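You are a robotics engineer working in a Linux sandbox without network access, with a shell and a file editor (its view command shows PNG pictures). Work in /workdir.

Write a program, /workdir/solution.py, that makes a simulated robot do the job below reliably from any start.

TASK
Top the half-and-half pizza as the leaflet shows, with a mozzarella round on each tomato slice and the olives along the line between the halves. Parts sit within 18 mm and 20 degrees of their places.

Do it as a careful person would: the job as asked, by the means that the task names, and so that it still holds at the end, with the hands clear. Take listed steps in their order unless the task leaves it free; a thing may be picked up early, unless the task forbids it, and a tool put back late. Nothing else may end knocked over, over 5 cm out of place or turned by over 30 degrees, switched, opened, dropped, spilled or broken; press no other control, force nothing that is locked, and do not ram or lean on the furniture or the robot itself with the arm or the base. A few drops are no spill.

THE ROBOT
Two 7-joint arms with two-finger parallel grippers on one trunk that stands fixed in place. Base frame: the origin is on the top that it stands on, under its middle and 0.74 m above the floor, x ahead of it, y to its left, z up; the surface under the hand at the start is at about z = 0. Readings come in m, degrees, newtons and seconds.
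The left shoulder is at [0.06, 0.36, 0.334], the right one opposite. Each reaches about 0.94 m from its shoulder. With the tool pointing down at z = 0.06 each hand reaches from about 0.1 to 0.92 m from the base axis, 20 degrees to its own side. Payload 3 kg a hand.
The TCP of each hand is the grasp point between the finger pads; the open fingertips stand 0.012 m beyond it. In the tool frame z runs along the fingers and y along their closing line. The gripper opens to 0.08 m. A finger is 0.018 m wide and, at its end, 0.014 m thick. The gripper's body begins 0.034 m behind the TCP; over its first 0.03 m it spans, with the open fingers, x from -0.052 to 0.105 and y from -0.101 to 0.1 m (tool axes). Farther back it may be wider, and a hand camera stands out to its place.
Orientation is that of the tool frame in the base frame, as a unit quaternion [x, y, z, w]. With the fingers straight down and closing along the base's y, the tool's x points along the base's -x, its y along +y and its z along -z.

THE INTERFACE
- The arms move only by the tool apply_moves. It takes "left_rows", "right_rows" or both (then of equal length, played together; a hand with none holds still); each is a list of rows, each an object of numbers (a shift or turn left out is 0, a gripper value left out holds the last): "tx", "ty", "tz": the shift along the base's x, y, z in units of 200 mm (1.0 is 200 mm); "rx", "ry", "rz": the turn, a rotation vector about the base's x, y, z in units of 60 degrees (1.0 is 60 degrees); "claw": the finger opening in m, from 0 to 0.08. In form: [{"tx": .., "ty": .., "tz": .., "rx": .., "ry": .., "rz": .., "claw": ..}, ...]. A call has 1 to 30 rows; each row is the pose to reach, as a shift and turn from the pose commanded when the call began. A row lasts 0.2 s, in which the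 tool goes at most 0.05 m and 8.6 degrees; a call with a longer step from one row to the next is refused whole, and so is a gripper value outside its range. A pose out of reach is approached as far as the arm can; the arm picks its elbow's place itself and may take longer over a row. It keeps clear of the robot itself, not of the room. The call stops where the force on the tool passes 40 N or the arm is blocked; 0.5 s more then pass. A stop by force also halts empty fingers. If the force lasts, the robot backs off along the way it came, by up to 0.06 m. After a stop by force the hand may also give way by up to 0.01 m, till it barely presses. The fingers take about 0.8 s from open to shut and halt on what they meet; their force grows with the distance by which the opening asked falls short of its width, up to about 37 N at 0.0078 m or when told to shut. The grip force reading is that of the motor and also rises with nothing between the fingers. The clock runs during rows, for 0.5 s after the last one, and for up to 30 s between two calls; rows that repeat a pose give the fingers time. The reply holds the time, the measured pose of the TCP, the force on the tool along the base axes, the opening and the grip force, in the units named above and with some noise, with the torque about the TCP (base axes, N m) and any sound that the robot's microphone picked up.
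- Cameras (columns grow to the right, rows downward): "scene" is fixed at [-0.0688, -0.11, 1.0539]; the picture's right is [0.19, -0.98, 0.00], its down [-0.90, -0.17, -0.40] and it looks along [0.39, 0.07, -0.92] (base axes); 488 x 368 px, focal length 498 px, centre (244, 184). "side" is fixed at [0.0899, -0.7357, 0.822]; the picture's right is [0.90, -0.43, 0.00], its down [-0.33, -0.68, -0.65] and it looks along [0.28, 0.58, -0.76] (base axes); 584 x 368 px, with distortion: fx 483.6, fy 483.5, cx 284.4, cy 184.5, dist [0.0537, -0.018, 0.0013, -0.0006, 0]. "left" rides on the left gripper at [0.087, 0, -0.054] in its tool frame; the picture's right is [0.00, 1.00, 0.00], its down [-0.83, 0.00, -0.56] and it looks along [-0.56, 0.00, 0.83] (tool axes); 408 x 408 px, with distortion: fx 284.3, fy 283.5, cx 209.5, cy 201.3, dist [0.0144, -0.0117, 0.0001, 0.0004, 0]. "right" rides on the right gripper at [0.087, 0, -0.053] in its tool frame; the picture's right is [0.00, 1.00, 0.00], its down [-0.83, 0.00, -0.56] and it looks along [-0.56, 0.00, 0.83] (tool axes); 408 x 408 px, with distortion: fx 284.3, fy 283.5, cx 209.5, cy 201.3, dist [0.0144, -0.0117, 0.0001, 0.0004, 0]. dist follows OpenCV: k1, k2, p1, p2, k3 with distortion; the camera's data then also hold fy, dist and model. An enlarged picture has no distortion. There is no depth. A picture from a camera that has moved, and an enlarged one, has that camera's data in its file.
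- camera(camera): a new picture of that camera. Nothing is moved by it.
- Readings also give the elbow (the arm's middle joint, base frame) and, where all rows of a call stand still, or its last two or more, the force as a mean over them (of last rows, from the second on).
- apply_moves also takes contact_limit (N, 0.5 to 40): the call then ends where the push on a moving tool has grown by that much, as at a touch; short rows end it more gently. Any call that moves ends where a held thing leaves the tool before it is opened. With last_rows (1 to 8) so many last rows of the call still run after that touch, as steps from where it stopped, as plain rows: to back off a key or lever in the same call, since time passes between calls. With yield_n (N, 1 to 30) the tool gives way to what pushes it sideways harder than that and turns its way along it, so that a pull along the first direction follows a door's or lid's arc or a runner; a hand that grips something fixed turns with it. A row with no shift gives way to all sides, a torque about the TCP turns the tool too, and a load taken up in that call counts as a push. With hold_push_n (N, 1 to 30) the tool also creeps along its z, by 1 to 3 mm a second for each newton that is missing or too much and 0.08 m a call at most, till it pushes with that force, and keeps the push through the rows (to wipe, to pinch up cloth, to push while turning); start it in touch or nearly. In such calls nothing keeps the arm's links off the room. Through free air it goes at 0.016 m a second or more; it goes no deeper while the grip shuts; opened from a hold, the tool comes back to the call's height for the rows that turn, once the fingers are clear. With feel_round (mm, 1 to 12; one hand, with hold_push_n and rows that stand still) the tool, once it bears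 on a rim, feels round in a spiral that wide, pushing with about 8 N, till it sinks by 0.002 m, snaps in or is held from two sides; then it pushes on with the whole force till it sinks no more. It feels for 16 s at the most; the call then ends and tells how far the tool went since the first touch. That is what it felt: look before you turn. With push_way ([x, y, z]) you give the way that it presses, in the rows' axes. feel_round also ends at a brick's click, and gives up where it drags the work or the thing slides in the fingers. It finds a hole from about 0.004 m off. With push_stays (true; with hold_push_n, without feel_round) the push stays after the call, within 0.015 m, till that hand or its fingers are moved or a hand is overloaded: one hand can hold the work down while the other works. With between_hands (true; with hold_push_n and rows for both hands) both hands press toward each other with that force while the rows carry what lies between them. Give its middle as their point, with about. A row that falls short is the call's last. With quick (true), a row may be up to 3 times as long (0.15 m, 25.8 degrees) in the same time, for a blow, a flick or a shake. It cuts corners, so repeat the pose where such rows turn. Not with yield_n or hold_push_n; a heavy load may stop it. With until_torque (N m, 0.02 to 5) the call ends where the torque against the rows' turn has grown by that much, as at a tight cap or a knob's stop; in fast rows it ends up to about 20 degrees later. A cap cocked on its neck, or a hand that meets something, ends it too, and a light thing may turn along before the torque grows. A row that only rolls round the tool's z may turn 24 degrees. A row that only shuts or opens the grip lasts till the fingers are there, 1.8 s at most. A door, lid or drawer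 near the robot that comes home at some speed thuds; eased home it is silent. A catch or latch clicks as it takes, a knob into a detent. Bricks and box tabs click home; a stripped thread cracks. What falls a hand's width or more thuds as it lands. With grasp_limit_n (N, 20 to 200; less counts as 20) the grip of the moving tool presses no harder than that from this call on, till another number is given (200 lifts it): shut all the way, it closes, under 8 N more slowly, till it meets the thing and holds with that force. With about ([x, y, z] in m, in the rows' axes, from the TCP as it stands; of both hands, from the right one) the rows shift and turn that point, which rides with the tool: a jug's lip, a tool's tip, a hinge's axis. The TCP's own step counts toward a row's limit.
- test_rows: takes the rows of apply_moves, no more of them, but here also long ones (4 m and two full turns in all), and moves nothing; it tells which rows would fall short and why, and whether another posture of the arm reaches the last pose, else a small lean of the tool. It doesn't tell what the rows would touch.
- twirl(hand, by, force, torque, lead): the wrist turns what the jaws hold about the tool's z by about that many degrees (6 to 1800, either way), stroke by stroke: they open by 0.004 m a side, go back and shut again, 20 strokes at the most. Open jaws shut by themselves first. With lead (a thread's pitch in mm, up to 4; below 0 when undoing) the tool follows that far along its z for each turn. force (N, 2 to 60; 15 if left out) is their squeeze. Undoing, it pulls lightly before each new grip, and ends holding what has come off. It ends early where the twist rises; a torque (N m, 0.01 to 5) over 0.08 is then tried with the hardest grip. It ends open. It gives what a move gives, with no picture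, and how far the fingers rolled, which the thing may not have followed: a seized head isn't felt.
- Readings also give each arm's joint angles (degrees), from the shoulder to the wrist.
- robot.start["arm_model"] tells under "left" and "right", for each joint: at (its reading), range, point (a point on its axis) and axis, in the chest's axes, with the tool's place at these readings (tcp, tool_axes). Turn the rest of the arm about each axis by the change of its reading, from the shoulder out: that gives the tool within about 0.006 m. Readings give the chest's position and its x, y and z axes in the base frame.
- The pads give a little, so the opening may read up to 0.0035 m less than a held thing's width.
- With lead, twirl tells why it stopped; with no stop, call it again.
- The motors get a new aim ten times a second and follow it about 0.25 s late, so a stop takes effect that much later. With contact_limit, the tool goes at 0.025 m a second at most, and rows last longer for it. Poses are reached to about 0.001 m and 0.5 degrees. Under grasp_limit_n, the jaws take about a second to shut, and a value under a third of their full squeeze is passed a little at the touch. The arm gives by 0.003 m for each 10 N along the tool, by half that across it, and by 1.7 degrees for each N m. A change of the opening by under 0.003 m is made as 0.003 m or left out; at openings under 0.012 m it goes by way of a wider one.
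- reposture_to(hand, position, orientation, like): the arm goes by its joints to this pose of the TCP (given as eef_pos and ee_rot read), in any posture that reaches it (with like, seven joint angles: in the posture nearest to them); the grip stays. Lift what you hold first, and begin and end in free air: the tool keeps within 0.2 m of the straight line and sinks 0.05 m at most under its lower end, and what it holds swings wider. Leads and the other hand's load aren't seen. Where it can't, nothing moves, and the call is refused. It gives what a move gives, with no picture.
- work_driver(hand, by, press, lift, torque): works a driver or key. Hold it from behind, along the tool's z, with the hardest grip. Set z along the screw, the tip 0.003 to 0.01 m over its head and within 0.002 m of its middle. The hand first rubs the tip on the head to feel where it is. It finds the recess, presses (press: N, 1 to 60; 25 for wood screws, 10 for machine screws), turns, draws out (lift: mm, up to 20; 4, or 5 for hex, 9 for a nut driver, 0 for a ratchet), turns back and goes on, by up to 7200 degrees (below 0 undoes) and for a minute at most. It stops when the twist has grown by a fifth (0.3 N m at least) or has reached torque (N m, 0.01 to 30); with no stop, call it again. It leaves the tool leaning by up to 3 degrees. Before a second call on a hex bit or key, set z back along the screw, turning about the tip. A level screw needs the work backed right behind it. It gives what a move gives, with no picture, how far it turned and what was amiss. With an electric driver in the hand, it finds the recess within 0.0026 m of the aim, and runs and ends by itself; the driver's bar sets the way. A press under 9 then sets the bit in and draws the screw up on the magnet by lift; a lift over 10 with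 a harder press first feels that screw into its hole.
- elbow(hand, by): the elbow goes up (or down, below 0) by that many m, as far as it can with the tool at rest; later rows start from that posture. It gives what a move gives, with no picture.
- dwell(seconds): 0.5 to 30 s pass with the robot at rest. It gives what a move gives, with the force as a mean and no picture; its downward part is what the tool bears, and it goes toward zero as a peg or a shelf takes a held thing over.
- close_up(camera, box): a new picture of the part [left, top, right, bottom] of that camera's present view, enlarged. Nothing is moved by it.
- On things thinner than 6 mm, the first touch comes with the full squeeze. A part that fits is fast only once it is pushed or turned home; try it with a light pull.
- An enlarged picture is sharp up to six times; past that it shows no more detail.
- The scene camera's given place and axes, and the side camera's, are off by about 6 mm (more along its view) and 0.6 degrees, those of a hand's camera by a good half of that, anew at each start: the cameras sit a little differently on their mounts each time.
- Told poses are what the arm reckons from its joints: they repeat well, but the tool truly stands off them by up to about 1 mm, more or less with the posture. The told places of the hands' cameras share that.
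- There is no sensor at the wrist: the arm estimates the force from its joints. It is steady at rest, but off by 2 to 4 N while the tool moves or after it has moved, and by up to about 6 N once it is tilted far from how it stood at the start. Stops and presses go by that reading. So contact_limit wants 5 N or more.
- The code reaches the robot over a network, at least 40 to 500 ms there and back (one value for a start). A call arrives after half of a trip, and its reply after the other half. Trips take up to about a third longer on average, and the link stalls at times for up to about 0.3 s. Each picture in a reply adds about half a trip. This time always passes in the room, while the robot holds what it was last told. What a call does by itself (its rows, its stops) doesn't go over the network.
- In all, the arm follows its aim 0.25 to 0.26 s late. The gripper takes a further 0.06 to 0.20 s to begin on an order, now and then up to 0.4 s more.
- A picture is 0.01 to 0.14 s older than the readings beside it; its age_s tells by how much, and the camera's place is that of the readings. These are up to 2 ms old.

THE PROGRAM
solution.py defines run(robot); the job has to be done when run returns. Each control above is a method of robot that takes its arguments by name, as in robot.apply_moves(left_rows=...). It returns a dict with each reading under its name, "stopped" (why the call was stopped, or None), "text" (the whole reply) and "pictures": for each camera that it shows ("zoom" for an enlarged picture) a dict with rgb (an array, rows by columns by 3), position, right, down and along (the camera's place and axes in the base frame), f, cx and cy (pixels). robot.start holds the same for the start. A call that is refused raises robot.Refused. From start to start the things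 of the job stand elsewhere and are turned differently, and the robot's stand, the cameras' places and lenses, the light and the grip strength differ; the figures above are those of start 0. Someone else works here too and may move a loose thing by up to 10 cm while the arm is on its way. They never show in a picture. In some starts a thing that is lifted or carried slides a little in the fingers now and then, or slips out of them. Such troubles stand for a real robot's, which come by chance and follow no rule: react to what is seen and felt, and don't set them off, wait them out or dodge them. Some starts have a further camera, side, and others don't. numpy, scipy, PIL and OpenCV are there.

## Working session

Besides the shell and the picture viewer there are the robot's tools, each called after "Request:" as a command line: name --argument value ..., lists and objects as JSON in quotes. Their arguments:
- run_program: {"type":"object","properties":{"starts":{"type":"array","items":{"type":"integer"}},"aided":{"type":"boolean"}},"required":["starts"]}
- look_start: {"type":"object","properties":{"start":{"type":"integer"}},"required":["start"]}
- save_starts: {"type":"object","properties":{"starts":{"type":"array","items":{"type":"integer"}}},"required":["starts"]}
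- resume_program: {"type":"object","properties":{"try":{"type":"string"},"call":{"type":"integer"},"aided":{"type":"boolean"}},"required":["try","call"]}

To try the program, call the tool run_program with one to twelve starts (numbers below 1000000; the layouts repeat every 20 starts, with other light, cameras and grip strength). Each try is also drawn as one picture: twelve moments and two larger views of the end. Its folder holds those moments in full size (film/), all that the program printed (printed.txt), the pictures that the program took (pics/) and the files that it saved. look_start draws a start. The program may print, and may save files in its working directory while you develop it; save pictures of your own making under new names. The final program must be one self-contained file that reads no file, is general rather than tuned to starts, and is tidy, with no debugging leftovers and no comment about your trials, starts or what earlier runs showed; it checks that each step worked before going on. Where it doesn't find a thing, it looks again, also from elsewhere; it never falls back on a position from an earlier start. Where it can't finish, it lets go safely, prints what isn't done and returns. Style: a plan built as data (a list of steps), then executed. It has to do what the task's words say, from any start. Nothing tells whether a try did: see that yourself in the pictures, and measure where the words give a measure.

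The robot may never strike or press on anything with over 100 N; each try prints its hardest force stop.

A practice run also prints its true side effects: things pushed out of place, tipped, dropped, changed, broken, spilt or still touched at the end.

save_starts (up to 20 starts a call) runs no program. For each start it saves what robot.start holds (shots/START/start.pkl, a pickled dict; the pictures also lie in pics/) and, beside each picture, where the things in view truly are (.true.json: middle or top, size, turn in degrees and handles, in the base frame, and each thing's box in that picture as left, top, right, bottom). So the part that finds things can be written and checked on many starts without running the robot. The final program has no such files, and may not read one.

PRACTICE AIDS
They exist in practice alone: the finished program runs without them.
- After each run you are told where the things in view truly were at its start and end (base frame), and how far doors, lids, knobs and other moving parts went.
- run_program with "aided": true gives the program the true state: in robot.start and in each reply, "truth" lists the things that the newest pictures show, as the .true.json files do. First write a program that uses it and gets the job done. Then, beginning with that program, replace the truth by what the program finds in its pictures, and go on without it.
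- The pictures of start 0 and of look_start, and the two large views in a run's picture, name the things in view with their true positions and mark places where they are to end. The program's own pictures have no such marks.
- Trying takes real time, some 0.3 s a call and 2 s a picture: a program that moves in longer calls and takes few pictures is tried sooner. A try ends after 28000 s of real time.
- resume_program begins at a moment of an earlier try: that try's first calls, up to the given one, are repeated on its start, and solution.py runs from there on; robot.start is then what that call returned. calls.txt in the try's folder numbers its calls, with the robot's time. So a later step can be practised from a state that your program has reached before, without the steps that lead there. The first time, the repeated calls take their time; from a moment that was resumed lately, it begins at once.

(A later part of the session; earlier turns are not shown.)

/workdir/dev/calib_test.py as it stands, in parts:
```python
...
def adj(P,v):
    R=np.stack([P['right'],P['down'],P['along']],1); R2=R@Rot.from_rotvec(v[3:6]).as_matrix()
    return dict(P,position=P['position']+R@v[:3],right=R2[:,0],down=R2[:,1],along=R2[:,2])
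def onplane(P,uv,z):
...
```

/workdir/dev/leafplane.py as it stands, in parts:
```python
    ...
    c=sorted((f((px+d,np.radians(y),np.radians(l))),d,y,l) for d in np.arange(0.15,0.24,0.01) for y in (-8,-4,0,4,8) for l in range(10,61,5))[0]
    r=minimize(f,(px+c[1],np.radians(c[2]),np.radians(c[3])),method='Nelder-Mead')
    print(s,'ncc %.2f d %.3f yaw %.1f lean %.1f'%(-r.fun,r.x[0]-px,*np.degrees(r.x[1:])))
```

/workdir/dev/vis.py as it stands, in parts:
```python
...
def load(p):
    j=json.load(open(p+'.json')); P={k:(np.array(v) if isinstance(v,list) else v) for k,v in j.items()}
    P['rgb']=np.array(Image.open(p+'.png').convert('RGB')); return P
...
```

View /workdir/dev/m1.png

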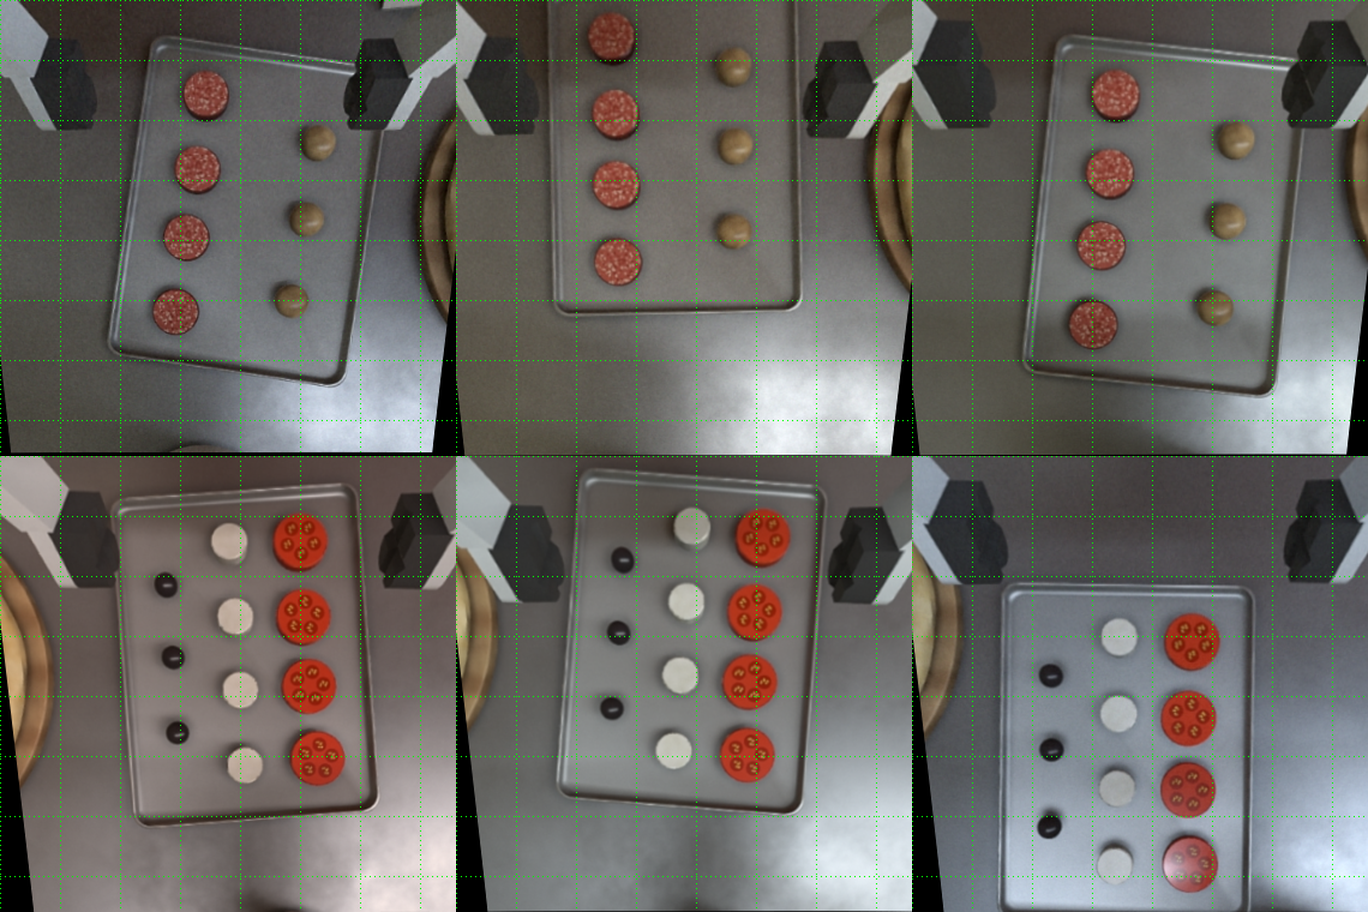

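```bash
mkdir -p /workdir/dev/src; cd /workdir/dev/src; cat > a_data.py <<'EOF'
"""Top the half-and-half pizza as its leaflet shows.

The scene camera finds the pizza roughly; the hand cameras, after calibrating
themselves on the toppings, keep a map of the pizza, the trays and every part.
PLAN lists the leaflet's steps. Each is a gentle pick and place that is checked
by grip force and by sight, and is done again if it did not work.

Lengths are in metres and angles in degrees, in the robot's base frame.
"""
from dataclasses import dataclass, field, replace

import cv2
import numpy as np
from scipy.optimize import least_squares, minimize
from scipy.spatial.transform import Rotation

UP = np.array([0.0, 0.0, 1.0])


# --------------------------------------------------------------- the job

@dataclass(frozen=True)
class Kind:
    name: str
    radius: float
    height: float
    flat: bool      # a slice; the others are rounded all over
    tip_gap: float  # how far the fingertips stay above its foot


CALABRESA = Kind("calabresa slice", 0.020, 0.009, True, 0.0015)
MUSHROOM = Kind("mushroom cap", 0.0145, 0.016, False, 0.0015)
TOMATO = Kind("tomato slice", 0.023, 0.009, True, 0.0015)
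MOZZARELLA = Kind("mozzarella round", 0.015, 0.012, True, 0.002)
OLIVE = Kind("olive", 0.010, 0.020, False, 0.004)
KINDS = (CALABRESA, MUSHROOM, TOMATO, MOZZARELLA, OLIVE)


@dataclass(frozen=True)
class Step:
    """One topping's place: from the pizza's middle, and from the dividing
    line, with the sauce half at positive angles."""
    kind: Kind
    distance: float
    angle: float
    on: Kind = None  # the topping that it lies on

    def __str__(self):
        return f"{self.kind.name} at {self.distance * 1000:.0f} mm, {self.angle:.0f} degrees"


PLAN = (
    [Step(CALABRESA, 0.093, angle) for angle in (30, 70, 110, 150)]
    + [Step(MUSHROOM, 0.049, angle) for angle in (35, 90, 145)]
    + [Step(TOMATO, 0.0925, angle) for angle in (-30, -70, -110, -150)]
    + [Step(MOZZARELLA, 0.0925, angle, on=TOMATO) for angle in (-30, -70, -110, -150)]
    + [Step(OLIVE, 0.097, 0), Step(OLIVE, 0.0, 0), Step(OLIVE, 0.097, 180)]
)

PLACE_TOLERANCE = 0.009
TILT_TOLERANCE = 10

# The pizza, its board and the trays.
PIZZA_TOP, SAUCE_RADIUS = 0.022, 0.123
CRUST_RADIUS, CRUST_TUBE, CRUST_MIDDLE = 0.1345, 0.0115, 0.0175
BOARD_RADIUS, BOARD_TOP = 0.156, 0.012
TRAY_HALF = np.array([0.134, 0.100])
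TRAY_FLOOR, RIM_TOP, RIM_HALF = 0.004, 0.012, 0.004
TRAY_OFFSET = 0.33  # the trays stand about this far to the pizza's sides


def heading(angle):
    """Level unit vectors at these angles from the x axis."""
    angle = np.radians(angle)
    return np.stack([np.cos(angle), np.sin(angle)], -1)


def bearing(vector):
    return float(np.degrees(np.arctan2(vector[1], vector[0])))


def turned(points, angle):
    """Points of the plane, turned about the origin."""
    return points @ heading([angle, angle + 90])


def lifted(points, z):
    """Points of the plane, put at height z."""
    points = np.asarray(points, float)
    return np.concatenate([points, np.full(points.shape[:-1] + (1,), z)], -1)


def gap(a, b):
    """Level distance between points."""
    return np.linalg.norm(np.asarray(a)[..., :2] - np.asarray(b)[..., :2], axis=-1)


@dataclass
class Frame:
    """Where a pizza or a tray lies."""
    centre: np.ndarray
    angle: float

    def to_base(self, points):
        return self.centre + turned(points, self.angle)

    def from_base(self, points):
        return turned(np.asarray(points)[..., :2] - self.centre, -self.angle)


@dataclass(eq=False)
class Part:
    kind: Kind
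    centre: np.ndarray
    axis: np.ndarray = field(default_factory=UP.copy)
    score: float = 0.0  # how well its outline showed
    misses: int = 0     # pictures in a row that should have shown it

    @property
    def foot(self):
        return self.centre[2] - self.kind.height / 2

    @property
    def tilt(self):
        return float(np.degrees(np.arccos(min(1.0, abs(self.axis[2])))))

EOF
cat > b_vision.py <<'EOF'

# ---------------------------------------------------------------- seeing

def edge_field(image):
    """Edge directions as doubled angles, with a length that saturates at 1."""
    smooth = cv2.GaussianBlur(image, (0, 0), 0.8)
    gx, gy = cv2.Sobel(smooth, cv2.CV_32F, 1, 0) / 8, cv2.Sobel(smooth, cv2.CV_32F, 0, 1) / 8
    xx, yy, xy = (gx * gx).sum(-1), (gy * gy).sum(-1), (gx * gy).sum(-1)
    size = np.sqrt(xx + yy)
    grain = 3 * np.median(size[size > 0]) + 0.5 if size.any() else 1.0
    return np.dstack([xx - yy, 2 * xy]) / (size * (size + grain) + 1e-6)[..., None]


def doubled(tangents):
    """What edge_field holds along lines that run this way."""
    angle = 2 * np.arctan2(tangents[..., 1], tangents[..., 0])
    return -np.stack([np.cos(angle), np.sin(angle)], -1)


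class View:
    """A picture and the geometry of its camera."""

    def __init__(self, picture, mount=np.zeros(6), white=None):
        self.picture = picture
        rgb = np.asarray(picture["rgb"], np.float32)
        self.white = np.median(rgb, (0, 1)) + 1 if white is None else white
        self.image = rgb * np.float32(self.white.mean() / self.white)
        self.edges = edge_field(self.image)
        self.free = np.ones(rgb.shape[:2], np.float32)
        self.eye, self.axes = self.mounted(mount)

    def mounted(self, mount):
        """The camera's place and axes, corrected by a shift and turn in its own frame."""
        axes = np.array([self.picture[key] for key in ("right", "down", "along")], float)
        return (self.picture["position"] + mount[:3] @ axes,
                Rotation.from_rotvec(mount[3:]).as_matrix() @ axes)

    def project(self, points):
        """Pixels of points; far outside the picture for those it cannot show."""
        lens = self.picture
        local = (points - self.eye) @ self.axes.T
        depth = np.maximum(local[..., 2], 1e-6)
        x, y = np.clip(local[..., 0] / depth, -1.3, 1.3), np.clip(local[..., 1] / depth, -1.3, 1.3)
        k1, k2, p1, p2, k3 = lens.get("dist", np.zeros(5))
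        r2 = x * x + y * y
        bulge = 1 + r2 * (k1 + r2 * (k2 + r2 * k3))
        u = x * bulge + 2 * p1 * x * y + p2 * (r2 + 2 * x * x)
        v = y * bulge + 2 * p2 * x * y + p1 * (r2 + 2 * y * y)
        return np.stack([lens["cx"] + lens["f"] * u, lens["cy"] + lens.get("fy", lens["f"]) * v], -1) - 0.5

    def hide(self, corners):
        """Leave out the pixels that a convex body covers."""
        hull = cv2.convexHull(np.round(self.project(corners)).astype(np.int32))
        cv2.fillConvexPoly(self.free, hull, 0.0)

    @staticmethod
    def sample(image, pixels):
        grid = np.float32(pixels if pixels.ndim == 3 else pixels[None])
        values = cv2.remap(image, grid, None, cv2.INTER_LINEAR)
        return values if pixels.ndim == 3 else values[0]

    def shows(self, points):
        return self.sample(self.free, self.project(points)) > 0.99

    def colours(self, points):
        """Colours of those points that are in sight."""
        return self.sample(self.image, self.project(points))[self.shows(points)]

    def from_above(self, centre, half, z, pitch):
        """The plane at height z as a picture with x across and y down; also
        where it is in sight, and its points."""
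        steps = np.arange(-half, half, pitch)
        points = centre[:2] + np.stack(np.meshgrid(steps, steps), -1)
        pixels = self.project(lifted(points, z))
        return self.sample(self.image, pixels), self.sample(self.free, pixels) > 0.99, points

    def edges_from_above(self, centre, half, z, pitch):
        image, seen, points = self.from_above(centre, half, z, pitch)
        return edge_field(image) * cv2.erode(np.float32(seen), np.ones((5, 5)))[..., None], points

    def support(self, points, tangents):
        """How well the picture's edges follow a curve, and where it is in sight."""
        pixels = self.project(points)
        along = self.project(points + 1e-4 * tangents) - pixels
        seen = self.sample(self.free, pixels) > 0.99
        return (self.sample(self.edges, pixels) * doubled(along)).sum(-1) * seen, seen


def match_curve(edges, points, tangents):
    """Mean support of a curve, given in pixels, for every place of its origin."""
    reach = int(np.abs(points).max()) + 2
    kernel = np.zeros((2 * reach + 1, 2 * reach + 1, 2), np.float32)
    columns, rows = (np.round(points).astype(int) + reach).T
    np.add.at(kernel, (rows, columns), doubled(tangents) / len(points))
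    return sum(cv2.filter2D(edges[..., i], -1, kernel[..., i], borderType=cv2.BORDER_CONSTANT) for i in (0, 1))


def peak(scores):
    return np.unravel_index(scores.argmax(), scores.shape)


def climb(score, steps):
    """The offsets near zero, searched with these first steps, that score best."""
    simplex = np.vstack([np.zeros(len(steps)), np.eye(len(steps))])
    best = minimize(lambda x: -score(x * steps), simplex[0], method="Nelder-Mead",
                    options={"initial_simplex": simplex, "xatol": 0.05, "fatol": 0.002})
    return best.x * steps, -best.fun


def shares(colours):
    """Red over green and green over blue, as parts of the brightness."""
    total = colours.sum(-1) + 6
    return (colours[..., 0] - colours[..., 1]) / total, (colours[..., 1] - colours[..., 2]) / total


def sauciness(colours):
    return np.clip(shares(colours)[0] / 0.35, 0, 1)


def spot_pizza(view):
    """Search the whole top for a disc that is half red and half yellow."""
    pitch = 0.004
    image, _, points = view.from_above(np.array([0.4, 0.0]), 0.6, PIZZA_TOP, pitch)
    sauce = sauciness(image)
    cheese = np.clip(shares(image)[1] / 0.08, 0, 1) * (1 - sauce)
    steps = np.arange(-30, 31) * pitch
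    patch = np.stack(np.meshgrid(steps, steps), -1)
    disc = np.linalg.norm(patch, axis=-1) < SAUCE_RADIUS - 2 * pitch
    found = []
    for angle in range(0, 360, 10):
        side = patch @ heading(angle + 90) > 0
        scores = (cv2.filter2D(sauce, -1, np.float32(disc & side))
                  + cv2.filter2D(cheese, -1, np.float32(disc & ~side))) / disc.sum()
        found.append((scores.max(), Frame(points[peak(scores)], angle)))
    score, pizza = max(found, key=lambda item: item[0])
    return fit_pizza(view, pizza, 0.008)[0] if score > 0.75 else None


def fit_pizza(view, pizza, band):
    """Lay the border of the sauce half on the picture; also gives how clearly
    red turns to pale across it."""
    arc = heading(np.linspace(5, 175, 80))
    line = np.linspace(-0.115, 0.115, 60)[:, None] * [1, 0]
    border = np.vstack([SAUCE_RADIUS * arc, line])
    outward = np.vstack([arc, np.tile([0, -1], (len(line), 1))])
    across = np.linspace(0.1, 1, 5)[:, None, None] * band * outward
    sauce = sauciness(view.image)

    def shifted(offset):
        return Frame(pizza.centre + offset[:2], pizza.angle + offset[2])

    def contrast(offset):
        inner, outer = (view.project(lifted(shifted(offset).to_base(border + sign * across), PIZZA_TOP))
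                        for sign in (-1, 1))
        seen = view.sample(view.free, inner) * view.sample(view.free, outer)
        return ((view.sample(sauce, inner) - view.sample(sauce, outer)) * seen).sum() / max(seen.sum(), 100)

    offset, score = climb(contrast, np.array([band, band, 2]))
    return shifted(offset), score


def rim_line():
    """Points and directions of a tray's rim, short of its round corners."""
    points, tangents = [], []
    for along, half in ((np.array([1, 0]), TRAY_HALF[0]), (np.array([0, 1]), TRAY_HALF[1])):
        run = np.arange(0.015 - half, half - 0.015, 0.002)[:, None] * along
        for sign in (-1, 1):
            points.append(run + sign * TRAY_HALF * along[::-1])
            tangents.append(np.tile(along, (len(run), 1)))
    return np.vstack(points), np.vstack(tangents)


def find_tray(views, around):
    """The tray near this point whose rim the views show, or None."""
    pitch = 0.002
    rim, tangents = rim_line()
    edges, points = views[0].edges_from_above(around, 0.26, RIM_TOP, pitch)
    near = gap(points, around) < 0.12
    found = []
    for angle in range(-90, 90, 2):
        scores = match_curve(edges, turned(rim, angle) / pitch, turned(tangents, angle)) * near
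        found.append((scores.max(), Frame(points[peak(scores)], angle)))
    score, tray = max(found, key=lambda item: item[0])

    def support(offset):
        frame = Frame(tray.centre + offset[:2], tray.angle + offset[2])
        curve = lifted(frame.to_base(rim), RIM_TOP), lifted(turned(tangents, frame.angle), 0)
        return np.mean([view.support(*curve)[0] for view in views])

    offset, _ = climb(support, np.array([pitch, pitch, 1]))
    return Frame(tray.centre + offset[:2], tray.angle + offset[2]) if score > 0.15 else None


RING = heading(np.arange(0, 360, 7.5))
SECTORS = 8


def circle(normal):
    """Unit vectors round a normal, and the directions in which they run."""
    first = np.cross(normal, [0.0, 1.0, 0.0] if abs(normal[1]) < 0.9 else [1.0, 0.0, 0.0])
    first /= np.linalg.norm(first)
    plane = np.array([first, np.cross(normal, first)])
    return RING @ plane, turned(RING, 90) @ plane


def outline(part, eye):
    """Points and directions of a part's edges as seen from the eye: first a
    closed curve, then for a slice the near side of its other face."""
    kind, sight = part.kind, eye - part.centre
    if kind.flat:
        axis = part.axis * np.copysign(1, part.axis @ sight)
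        spokes, tangents = circle(axis)
        rim, half = part.centre + (kind.radius - 0.0004) * spokes, (kind.height / 2 - 0.0004) * axis
        near = spokes @ sight > kind.radius + 0.15 * np.linalg.norm(sight)
        return np.vstack([rim + half, rim[near] - half]), np.vstack([tangents, tangents[near]])
    shape = kind.radius * np.eye(3) + (kind.height / 2 - kind.radius) * np.outer(part.axis, part.axis)
    normal = np.linalg.solve(shape, sight)
    spokes, tangents = circle(normal / np.linalg.norm(normal))
    return part.centre + spokes @ shape, tangents @ shape / kind.radius


def outline_score(part, view):
    """Support of a part's outline all round; its best sectors do not count,
    since a tray's corner fits those too."""
    support, seen = (values[:len(RING)].reshape(SECTORS, -1) for values in view.support(*outline(part, view.eye)))
    sectors = np.sort([row[ok].mean() for row, ok in zip(support, seen) if ok.sum() >= 3])
    return float(sectors[:-3].mean()) if len(sectors) >= 6 else 0.0


def coloured_like(part, view):
    kind = part.kind
    face = part.centre + (kind.height / 2 * UP if kind.flat else 0)
    spokes = circle(part.axis if kind.flat else (view.eye - face) / np.linalg.norm(view.eye - face))[0]
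    size = kind.radius if kind.flat else min(kind.radius, 0.7 * kind.height)
    inside, around = view.colours(face + 0.8 * size * spokes), view.colours(face + 1.5 * kind.radius * spokes)
    if min(len(inside), len(around)) < 12:
        return False
    colour = np.median(inside, 0)
    red, yellow = shares(colour)
    brightness = colour.sum() / (np.percentile(around.sum(-1), 70) + 1)
    part.debug = (red, yellow, brightness)
    return {
        CALABRESA: 0.1 < red < 0.45 and yellow < 0.07,
        MUSHROOM: 0.02 < red < 0.25 and yellow > 0.05,
        TOMATO: red > 0.12,
        MOZZARELLA: abs(red) < 0.07 and abs(yellow) < 0.06 and brightness > 0.7,
        OLIVE: brightness < 0.5 and red < 0.2,
    }[kind]


def fit_part(part, views, freedom=2):
    """Lay a part's outline on the pictures: by x and y, with freedom 3 also by
    its height, with 5 also by its tilt."""
    def shifted(offset):
        offset = np.concatenate([offset, np.zeros(5 - freedom)])
        axis = part.axis + lifted(offset[3:], 0)
        return Part(part.kind, part.centre + offset[:3], axis / np.linalg.norm(axis))

    def support(offset):
        moved = shifted(offset)
        return np.mean([view.support(*outline(moved, view.eye))[0].mean() for view in views])

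    best = shifted(climb(support, np.array([0.001, 0.001, 0.002, 0.1, 0.1])[:freedom])[0])
    best.score = np.mean([outline_score(best, view) for view in views])
    return best


def find_parts(view, kind, foot, centre, half):
    """Parts of a kind that lie level at this height, in a square about a point."""
    pitch = 0.001
    z = foot + (kind.height if kind.flat else kind.height / 2)
    edges, points = view.edges_from_above(centre, half, z, pitch)
    ring = heading(np.arange(0, 360, 3))
    scores = match_curve(edges, ring * kind.radius / pitch, turned(ring, 90))
    found = []
    for _ in range(10):
        where = peak(scores)
        if scores[where] < 0.15:
            break
        scores[gap(points, points[where]) < kind.radius] = 0
        part = Part(kind, lifted(points[where], foot + kind.height / 2))
        if coloured_like(part, view):
            part = fit_part(part, [view])
            if part.score > 0.05 and coloured_like(part, view):
                found.append(part)
    return found

EOF
cd ..; cat src/a_data.py src/b_vision.py > sol.py; cat > t1.py <<'EOF'
from sol import *; from vis import load
import glob,json,time,pickle
def truth(s):
    T={}
    for f in glob.glob(f'../shots/{s}/**/*.true.json',recursive=True):
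        j=json.load(open(f)); j=j['things'] if isinstance(j,dict) else j
        for t in j: T[tuple(t['centre'])]=t['name']
    return T
if __name__=='__main__':
  for s in range(10):
    T=truth(s); t0=time.time()
    pz=spot_pizza(View(pickle.load(open(f'../shots/{s}/start.pkl','rb'))['pictures']['scene']))
    out='%d coarse %.3f %.3f %.1f'%(s,*pz.centre,pz.angle)
    F=sorted(glob.glob(f'../runs/004_start{s}/pics/*_right.png'))
    w=View(load(F[1][:-4])).white
    v=View(load(F[-1][:-4]),white=w); p,_=fit_pizza(v,pz,0.012); p,sc=fit_pizza(v,p,0.004); out+=' fine %.4f %.4f %.1f sc %.2f t%.1f'%(*p.centre,p.angle,sc,time.time()-t0)
    print(out)
    for h,sg in(('left',1),('right',-1)):
        v=View(load(sorted(glob.glob(f'../runs/004_start{s}/pics/*_{h}.png'))[1][:-4]))
        t0=time.time(); c=np.array([0.33,pz.centre[1]+sg*0.33]); o=''
        for k in KINDS:
            for p in find_parts(v,k,0.004,c,0.22):
                d=min([gap(p.centre,t) for t,n in T.items() if k.name in n])
                o+=' %s%s%.2f'%(k.name[:2],'' if d<0.012 or (k is OLIVE and h=='right' and d<0.15) else '!!',p.score)
        t1=time.time(); tr=find_tray([v],c)
        print('   ',o,'tray',tr and np.round([*tr.centre,tr.angle],3),'t %.1f %.1f'%(t1-t0,time.time()-t1))
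EOF
python3 t1.py
```

```text
0 coarse 0.380 -0.090 -0.1 fine 0.3814 -0.0927 -0.4 sc 0.67 t0.4
     ca0.81 ca0.77 ca0.74 ca0.76 mu0.65 mu0.65 mu0.57 to!!0.71 to!!0.66 to!!0.65 to!!0.64 mo!!0.19 tray [0.336 0.24  3.449] t 0.6 0.7
     to0.82 to0.81 to0.77 to0.76 mo0.88 mo0.86 mo0.84 mo0.81 mo!!0.40 mo!!0.37 ol0.84 ol0.67 ol0.79 tray [ 0.416 -0.381  1.326] t 0.5 0.7
1 coarse 0.320 0.016 -0.3 fine 0.3321 0.0081 -0.6 sc 0.70 t0.3
     ca0.69 ca0.67 ca0.61 ca0.58 mu0.55 mu0.47 mu0.47 mo!!0.15 mo!!0.07 mo!!0.08 ol!!0.12 tray [ 0.346  0.32  -8.464] t 0.5 0.7
     to0.83 to0.83 to0.82 to0.81 mo0.88 mo0.87 mo0.87 mo0.86 mo!!0.40 mo!!0.41 mo!!0.35 ol0.86 ol0.85 ol0.85 tray [ 0.358 -0.314  4.231] t 0.6 0.7
2 coarse 0.374 0.008 -0.7 fine 0.3765 0.0102 -0.6 sc 0.70 t0.4
     ca0.67 ca0.63 ca0.62 ca0.56 mu0.44 mu0.46 mu0.38 to!!0.52 to!!0.47 to!!0.50 to!!0.48 mo!!0.08 ol!!0.13 tray [0.394 0.34  1.021] t 0.5 0.7
     to0.84 to0.84 to0.83 to0.81 mo0.87 mo0.87 mo0.88 mo0.84 mo!!0.40 mo!!0.44 mo!!0.38 ol0.87 ol0.87 ol0.84 tray [ 0.37  -0.314 -4.367] t 0.5 0.7
3 coarse 0.385 0.224 -1.1 fine 0.3822 0.2105 -0.5 sc 0.49 t0.3
     ca0.78 ca0.78 ca0.76 ca0.74 mu0.60 mu0.63 mu0.57 to!!0.69 to!!0.69 to!!0.69 to!!0.62 mo!!0.19 tray [ 0.343  0.518 -2.168] t 0.5 0.7
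     ca!!0.40 ca!!0.38 to0.87 to0.85 to0.83 to0.84 mo0.85 mo0.52 mo!!0.52 mo0.43 mo0.52 mo!!0.38 ol0.90 ol0.87 ol0.86 tray [ 0.265 -0.106 14.705] t 0.5 0.7
4 coarse 0.373 0.195 -0.9 fine 0.3762 0.2112 -0.6 sc 0.70 t0.3
     ca0.72 ca0.72 ca0.73 ca0.50 mu0.56 mu0.56 mu0.57 to!!0.64 to!!0.62 to!!0.65 to!!0.53 mo!!0.19 tray [ 0.347  0.544 24.442] t 0.5 0.7
     ca!!0.30 to0.88 to0.86 to0.82 mo0.83 mo0.64 mo0.49 mo0.30 mo!!0.36 mo!!0.26 ol0.86 ol0.83 ol0.80 tray [ 0.251 -0.099  8.218] t 0.5 0.7
5 coarse 0.379 0.121 -0.2 fine 0.3827 0.1117 -0.3 sc 0.63 t0.3
     ca0.69 ca0.68 ca0.71 ca0.68 mu0.57 mu0.55 mu0.50 to!!0.64 to!!0.65 to!!0.64 to!!0.62 mo!!0.15 tray [ 0.341  0.425 -6.098] t 0.5 0.7
     ca!!0.35 ca!!0.31 to0.82 to0.83 to0.80 to0.80 mo0.83 mo0.81 mo0.57 mo0.49 mo!!0.29 mo!!0.32 ol0.85 ol0.85 ol0.82 ol!!0.14 tray [ 0.276 -0.184  0.104] t 0.5 0.7
6 coarse 0.389 0.102 -0.7 fine 0.3781 0.1070 -0.6 sc 0.70 t0.3
     ca0.74 ca0.75 ca0.77 ca0.69 mu0.56 mu0.59 mu0.53 to!!0.64 to!!0.58 to!!0.67 to!!0.64 tray [  0.39    0.435 -16.513] t 0.5 0.7
     ca!!0.27 ca!!0.22 to0.83 to0.80 to0.78 to0.77 mo0.80 mo0.75 mo0.41 mo0.37 mo!!0.16 mo!!0.17 ol0.83 ol0.83 ol0.77 tray [ 0.263 -0.202  2.544] t 0.5 0.7
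7 coarse 0.390 -0.002 -0.5 fine 0.3852 0.0114 -0.6 sc 0.50 t0.3
     ca0.74 ca0.72 ca0.75 ca0.73 mu0.66 mu0.63 mu0.56 to!!0.71 to!!0.69 to!!0.67 to!!0.66 tray [ 0.354  0.32  10.979] t 0.5 0.7
     to0.85 to0.83 to0.82 to0.75 mo0.88 mo0.88 mo0.88 mo0.81 mo!!0.48 mo!!0.47 ol0.88 ol0.88 ol0.80 tray [ 0.391 -0.301 11.699] t 0.5 0.7
8 coarse 0.370 -0.088 -0.7 fine 0.3816 -0.0907 -0.5 sc 0.54 t0.3
     ca0.79 ca0.74 ca0.74 ca0.71 mu0.64 mu0.65 mu0.57 to!!0.64 to!!0.59 mo!!0.14 tray [ 0.34   0.252 14.757] t 0.5 0.6
     to0.81 to0.79 to0.76 to0.72 mo0.83 mo0.86 mo0.85 mo0.79 mo!!0.30 mo!!0.33 mo!!0.28 ol0.83 ol0.83 ol0.78 tray [ 0.401 -0.404  7.247] t 0.5 0.7
9 coarse 0.381 -0.084 -0.5 fine 0.3819 -0.0905 0.1 sc 0.64 t0.3
     ca0.62 ca0.59 ca0.60 ca0.58 mu0.53 mu0.49 mu0.41 to!!0.64 to!!0.57 to!!0.48 to!!0.48 mo!!0.10 tray [0.325 0.239 1.691] t 0.5 0.7
     to0.81 to0.80 to0.79 to0.73 mo0.82 mo0.87 mo0.85 mo0.79 mo!!0.37 mo!!0.27 ol0.82 ol0.81 ol0.80 tray [ 0.376 -0.42  21.539] t 0.5 0.7
```

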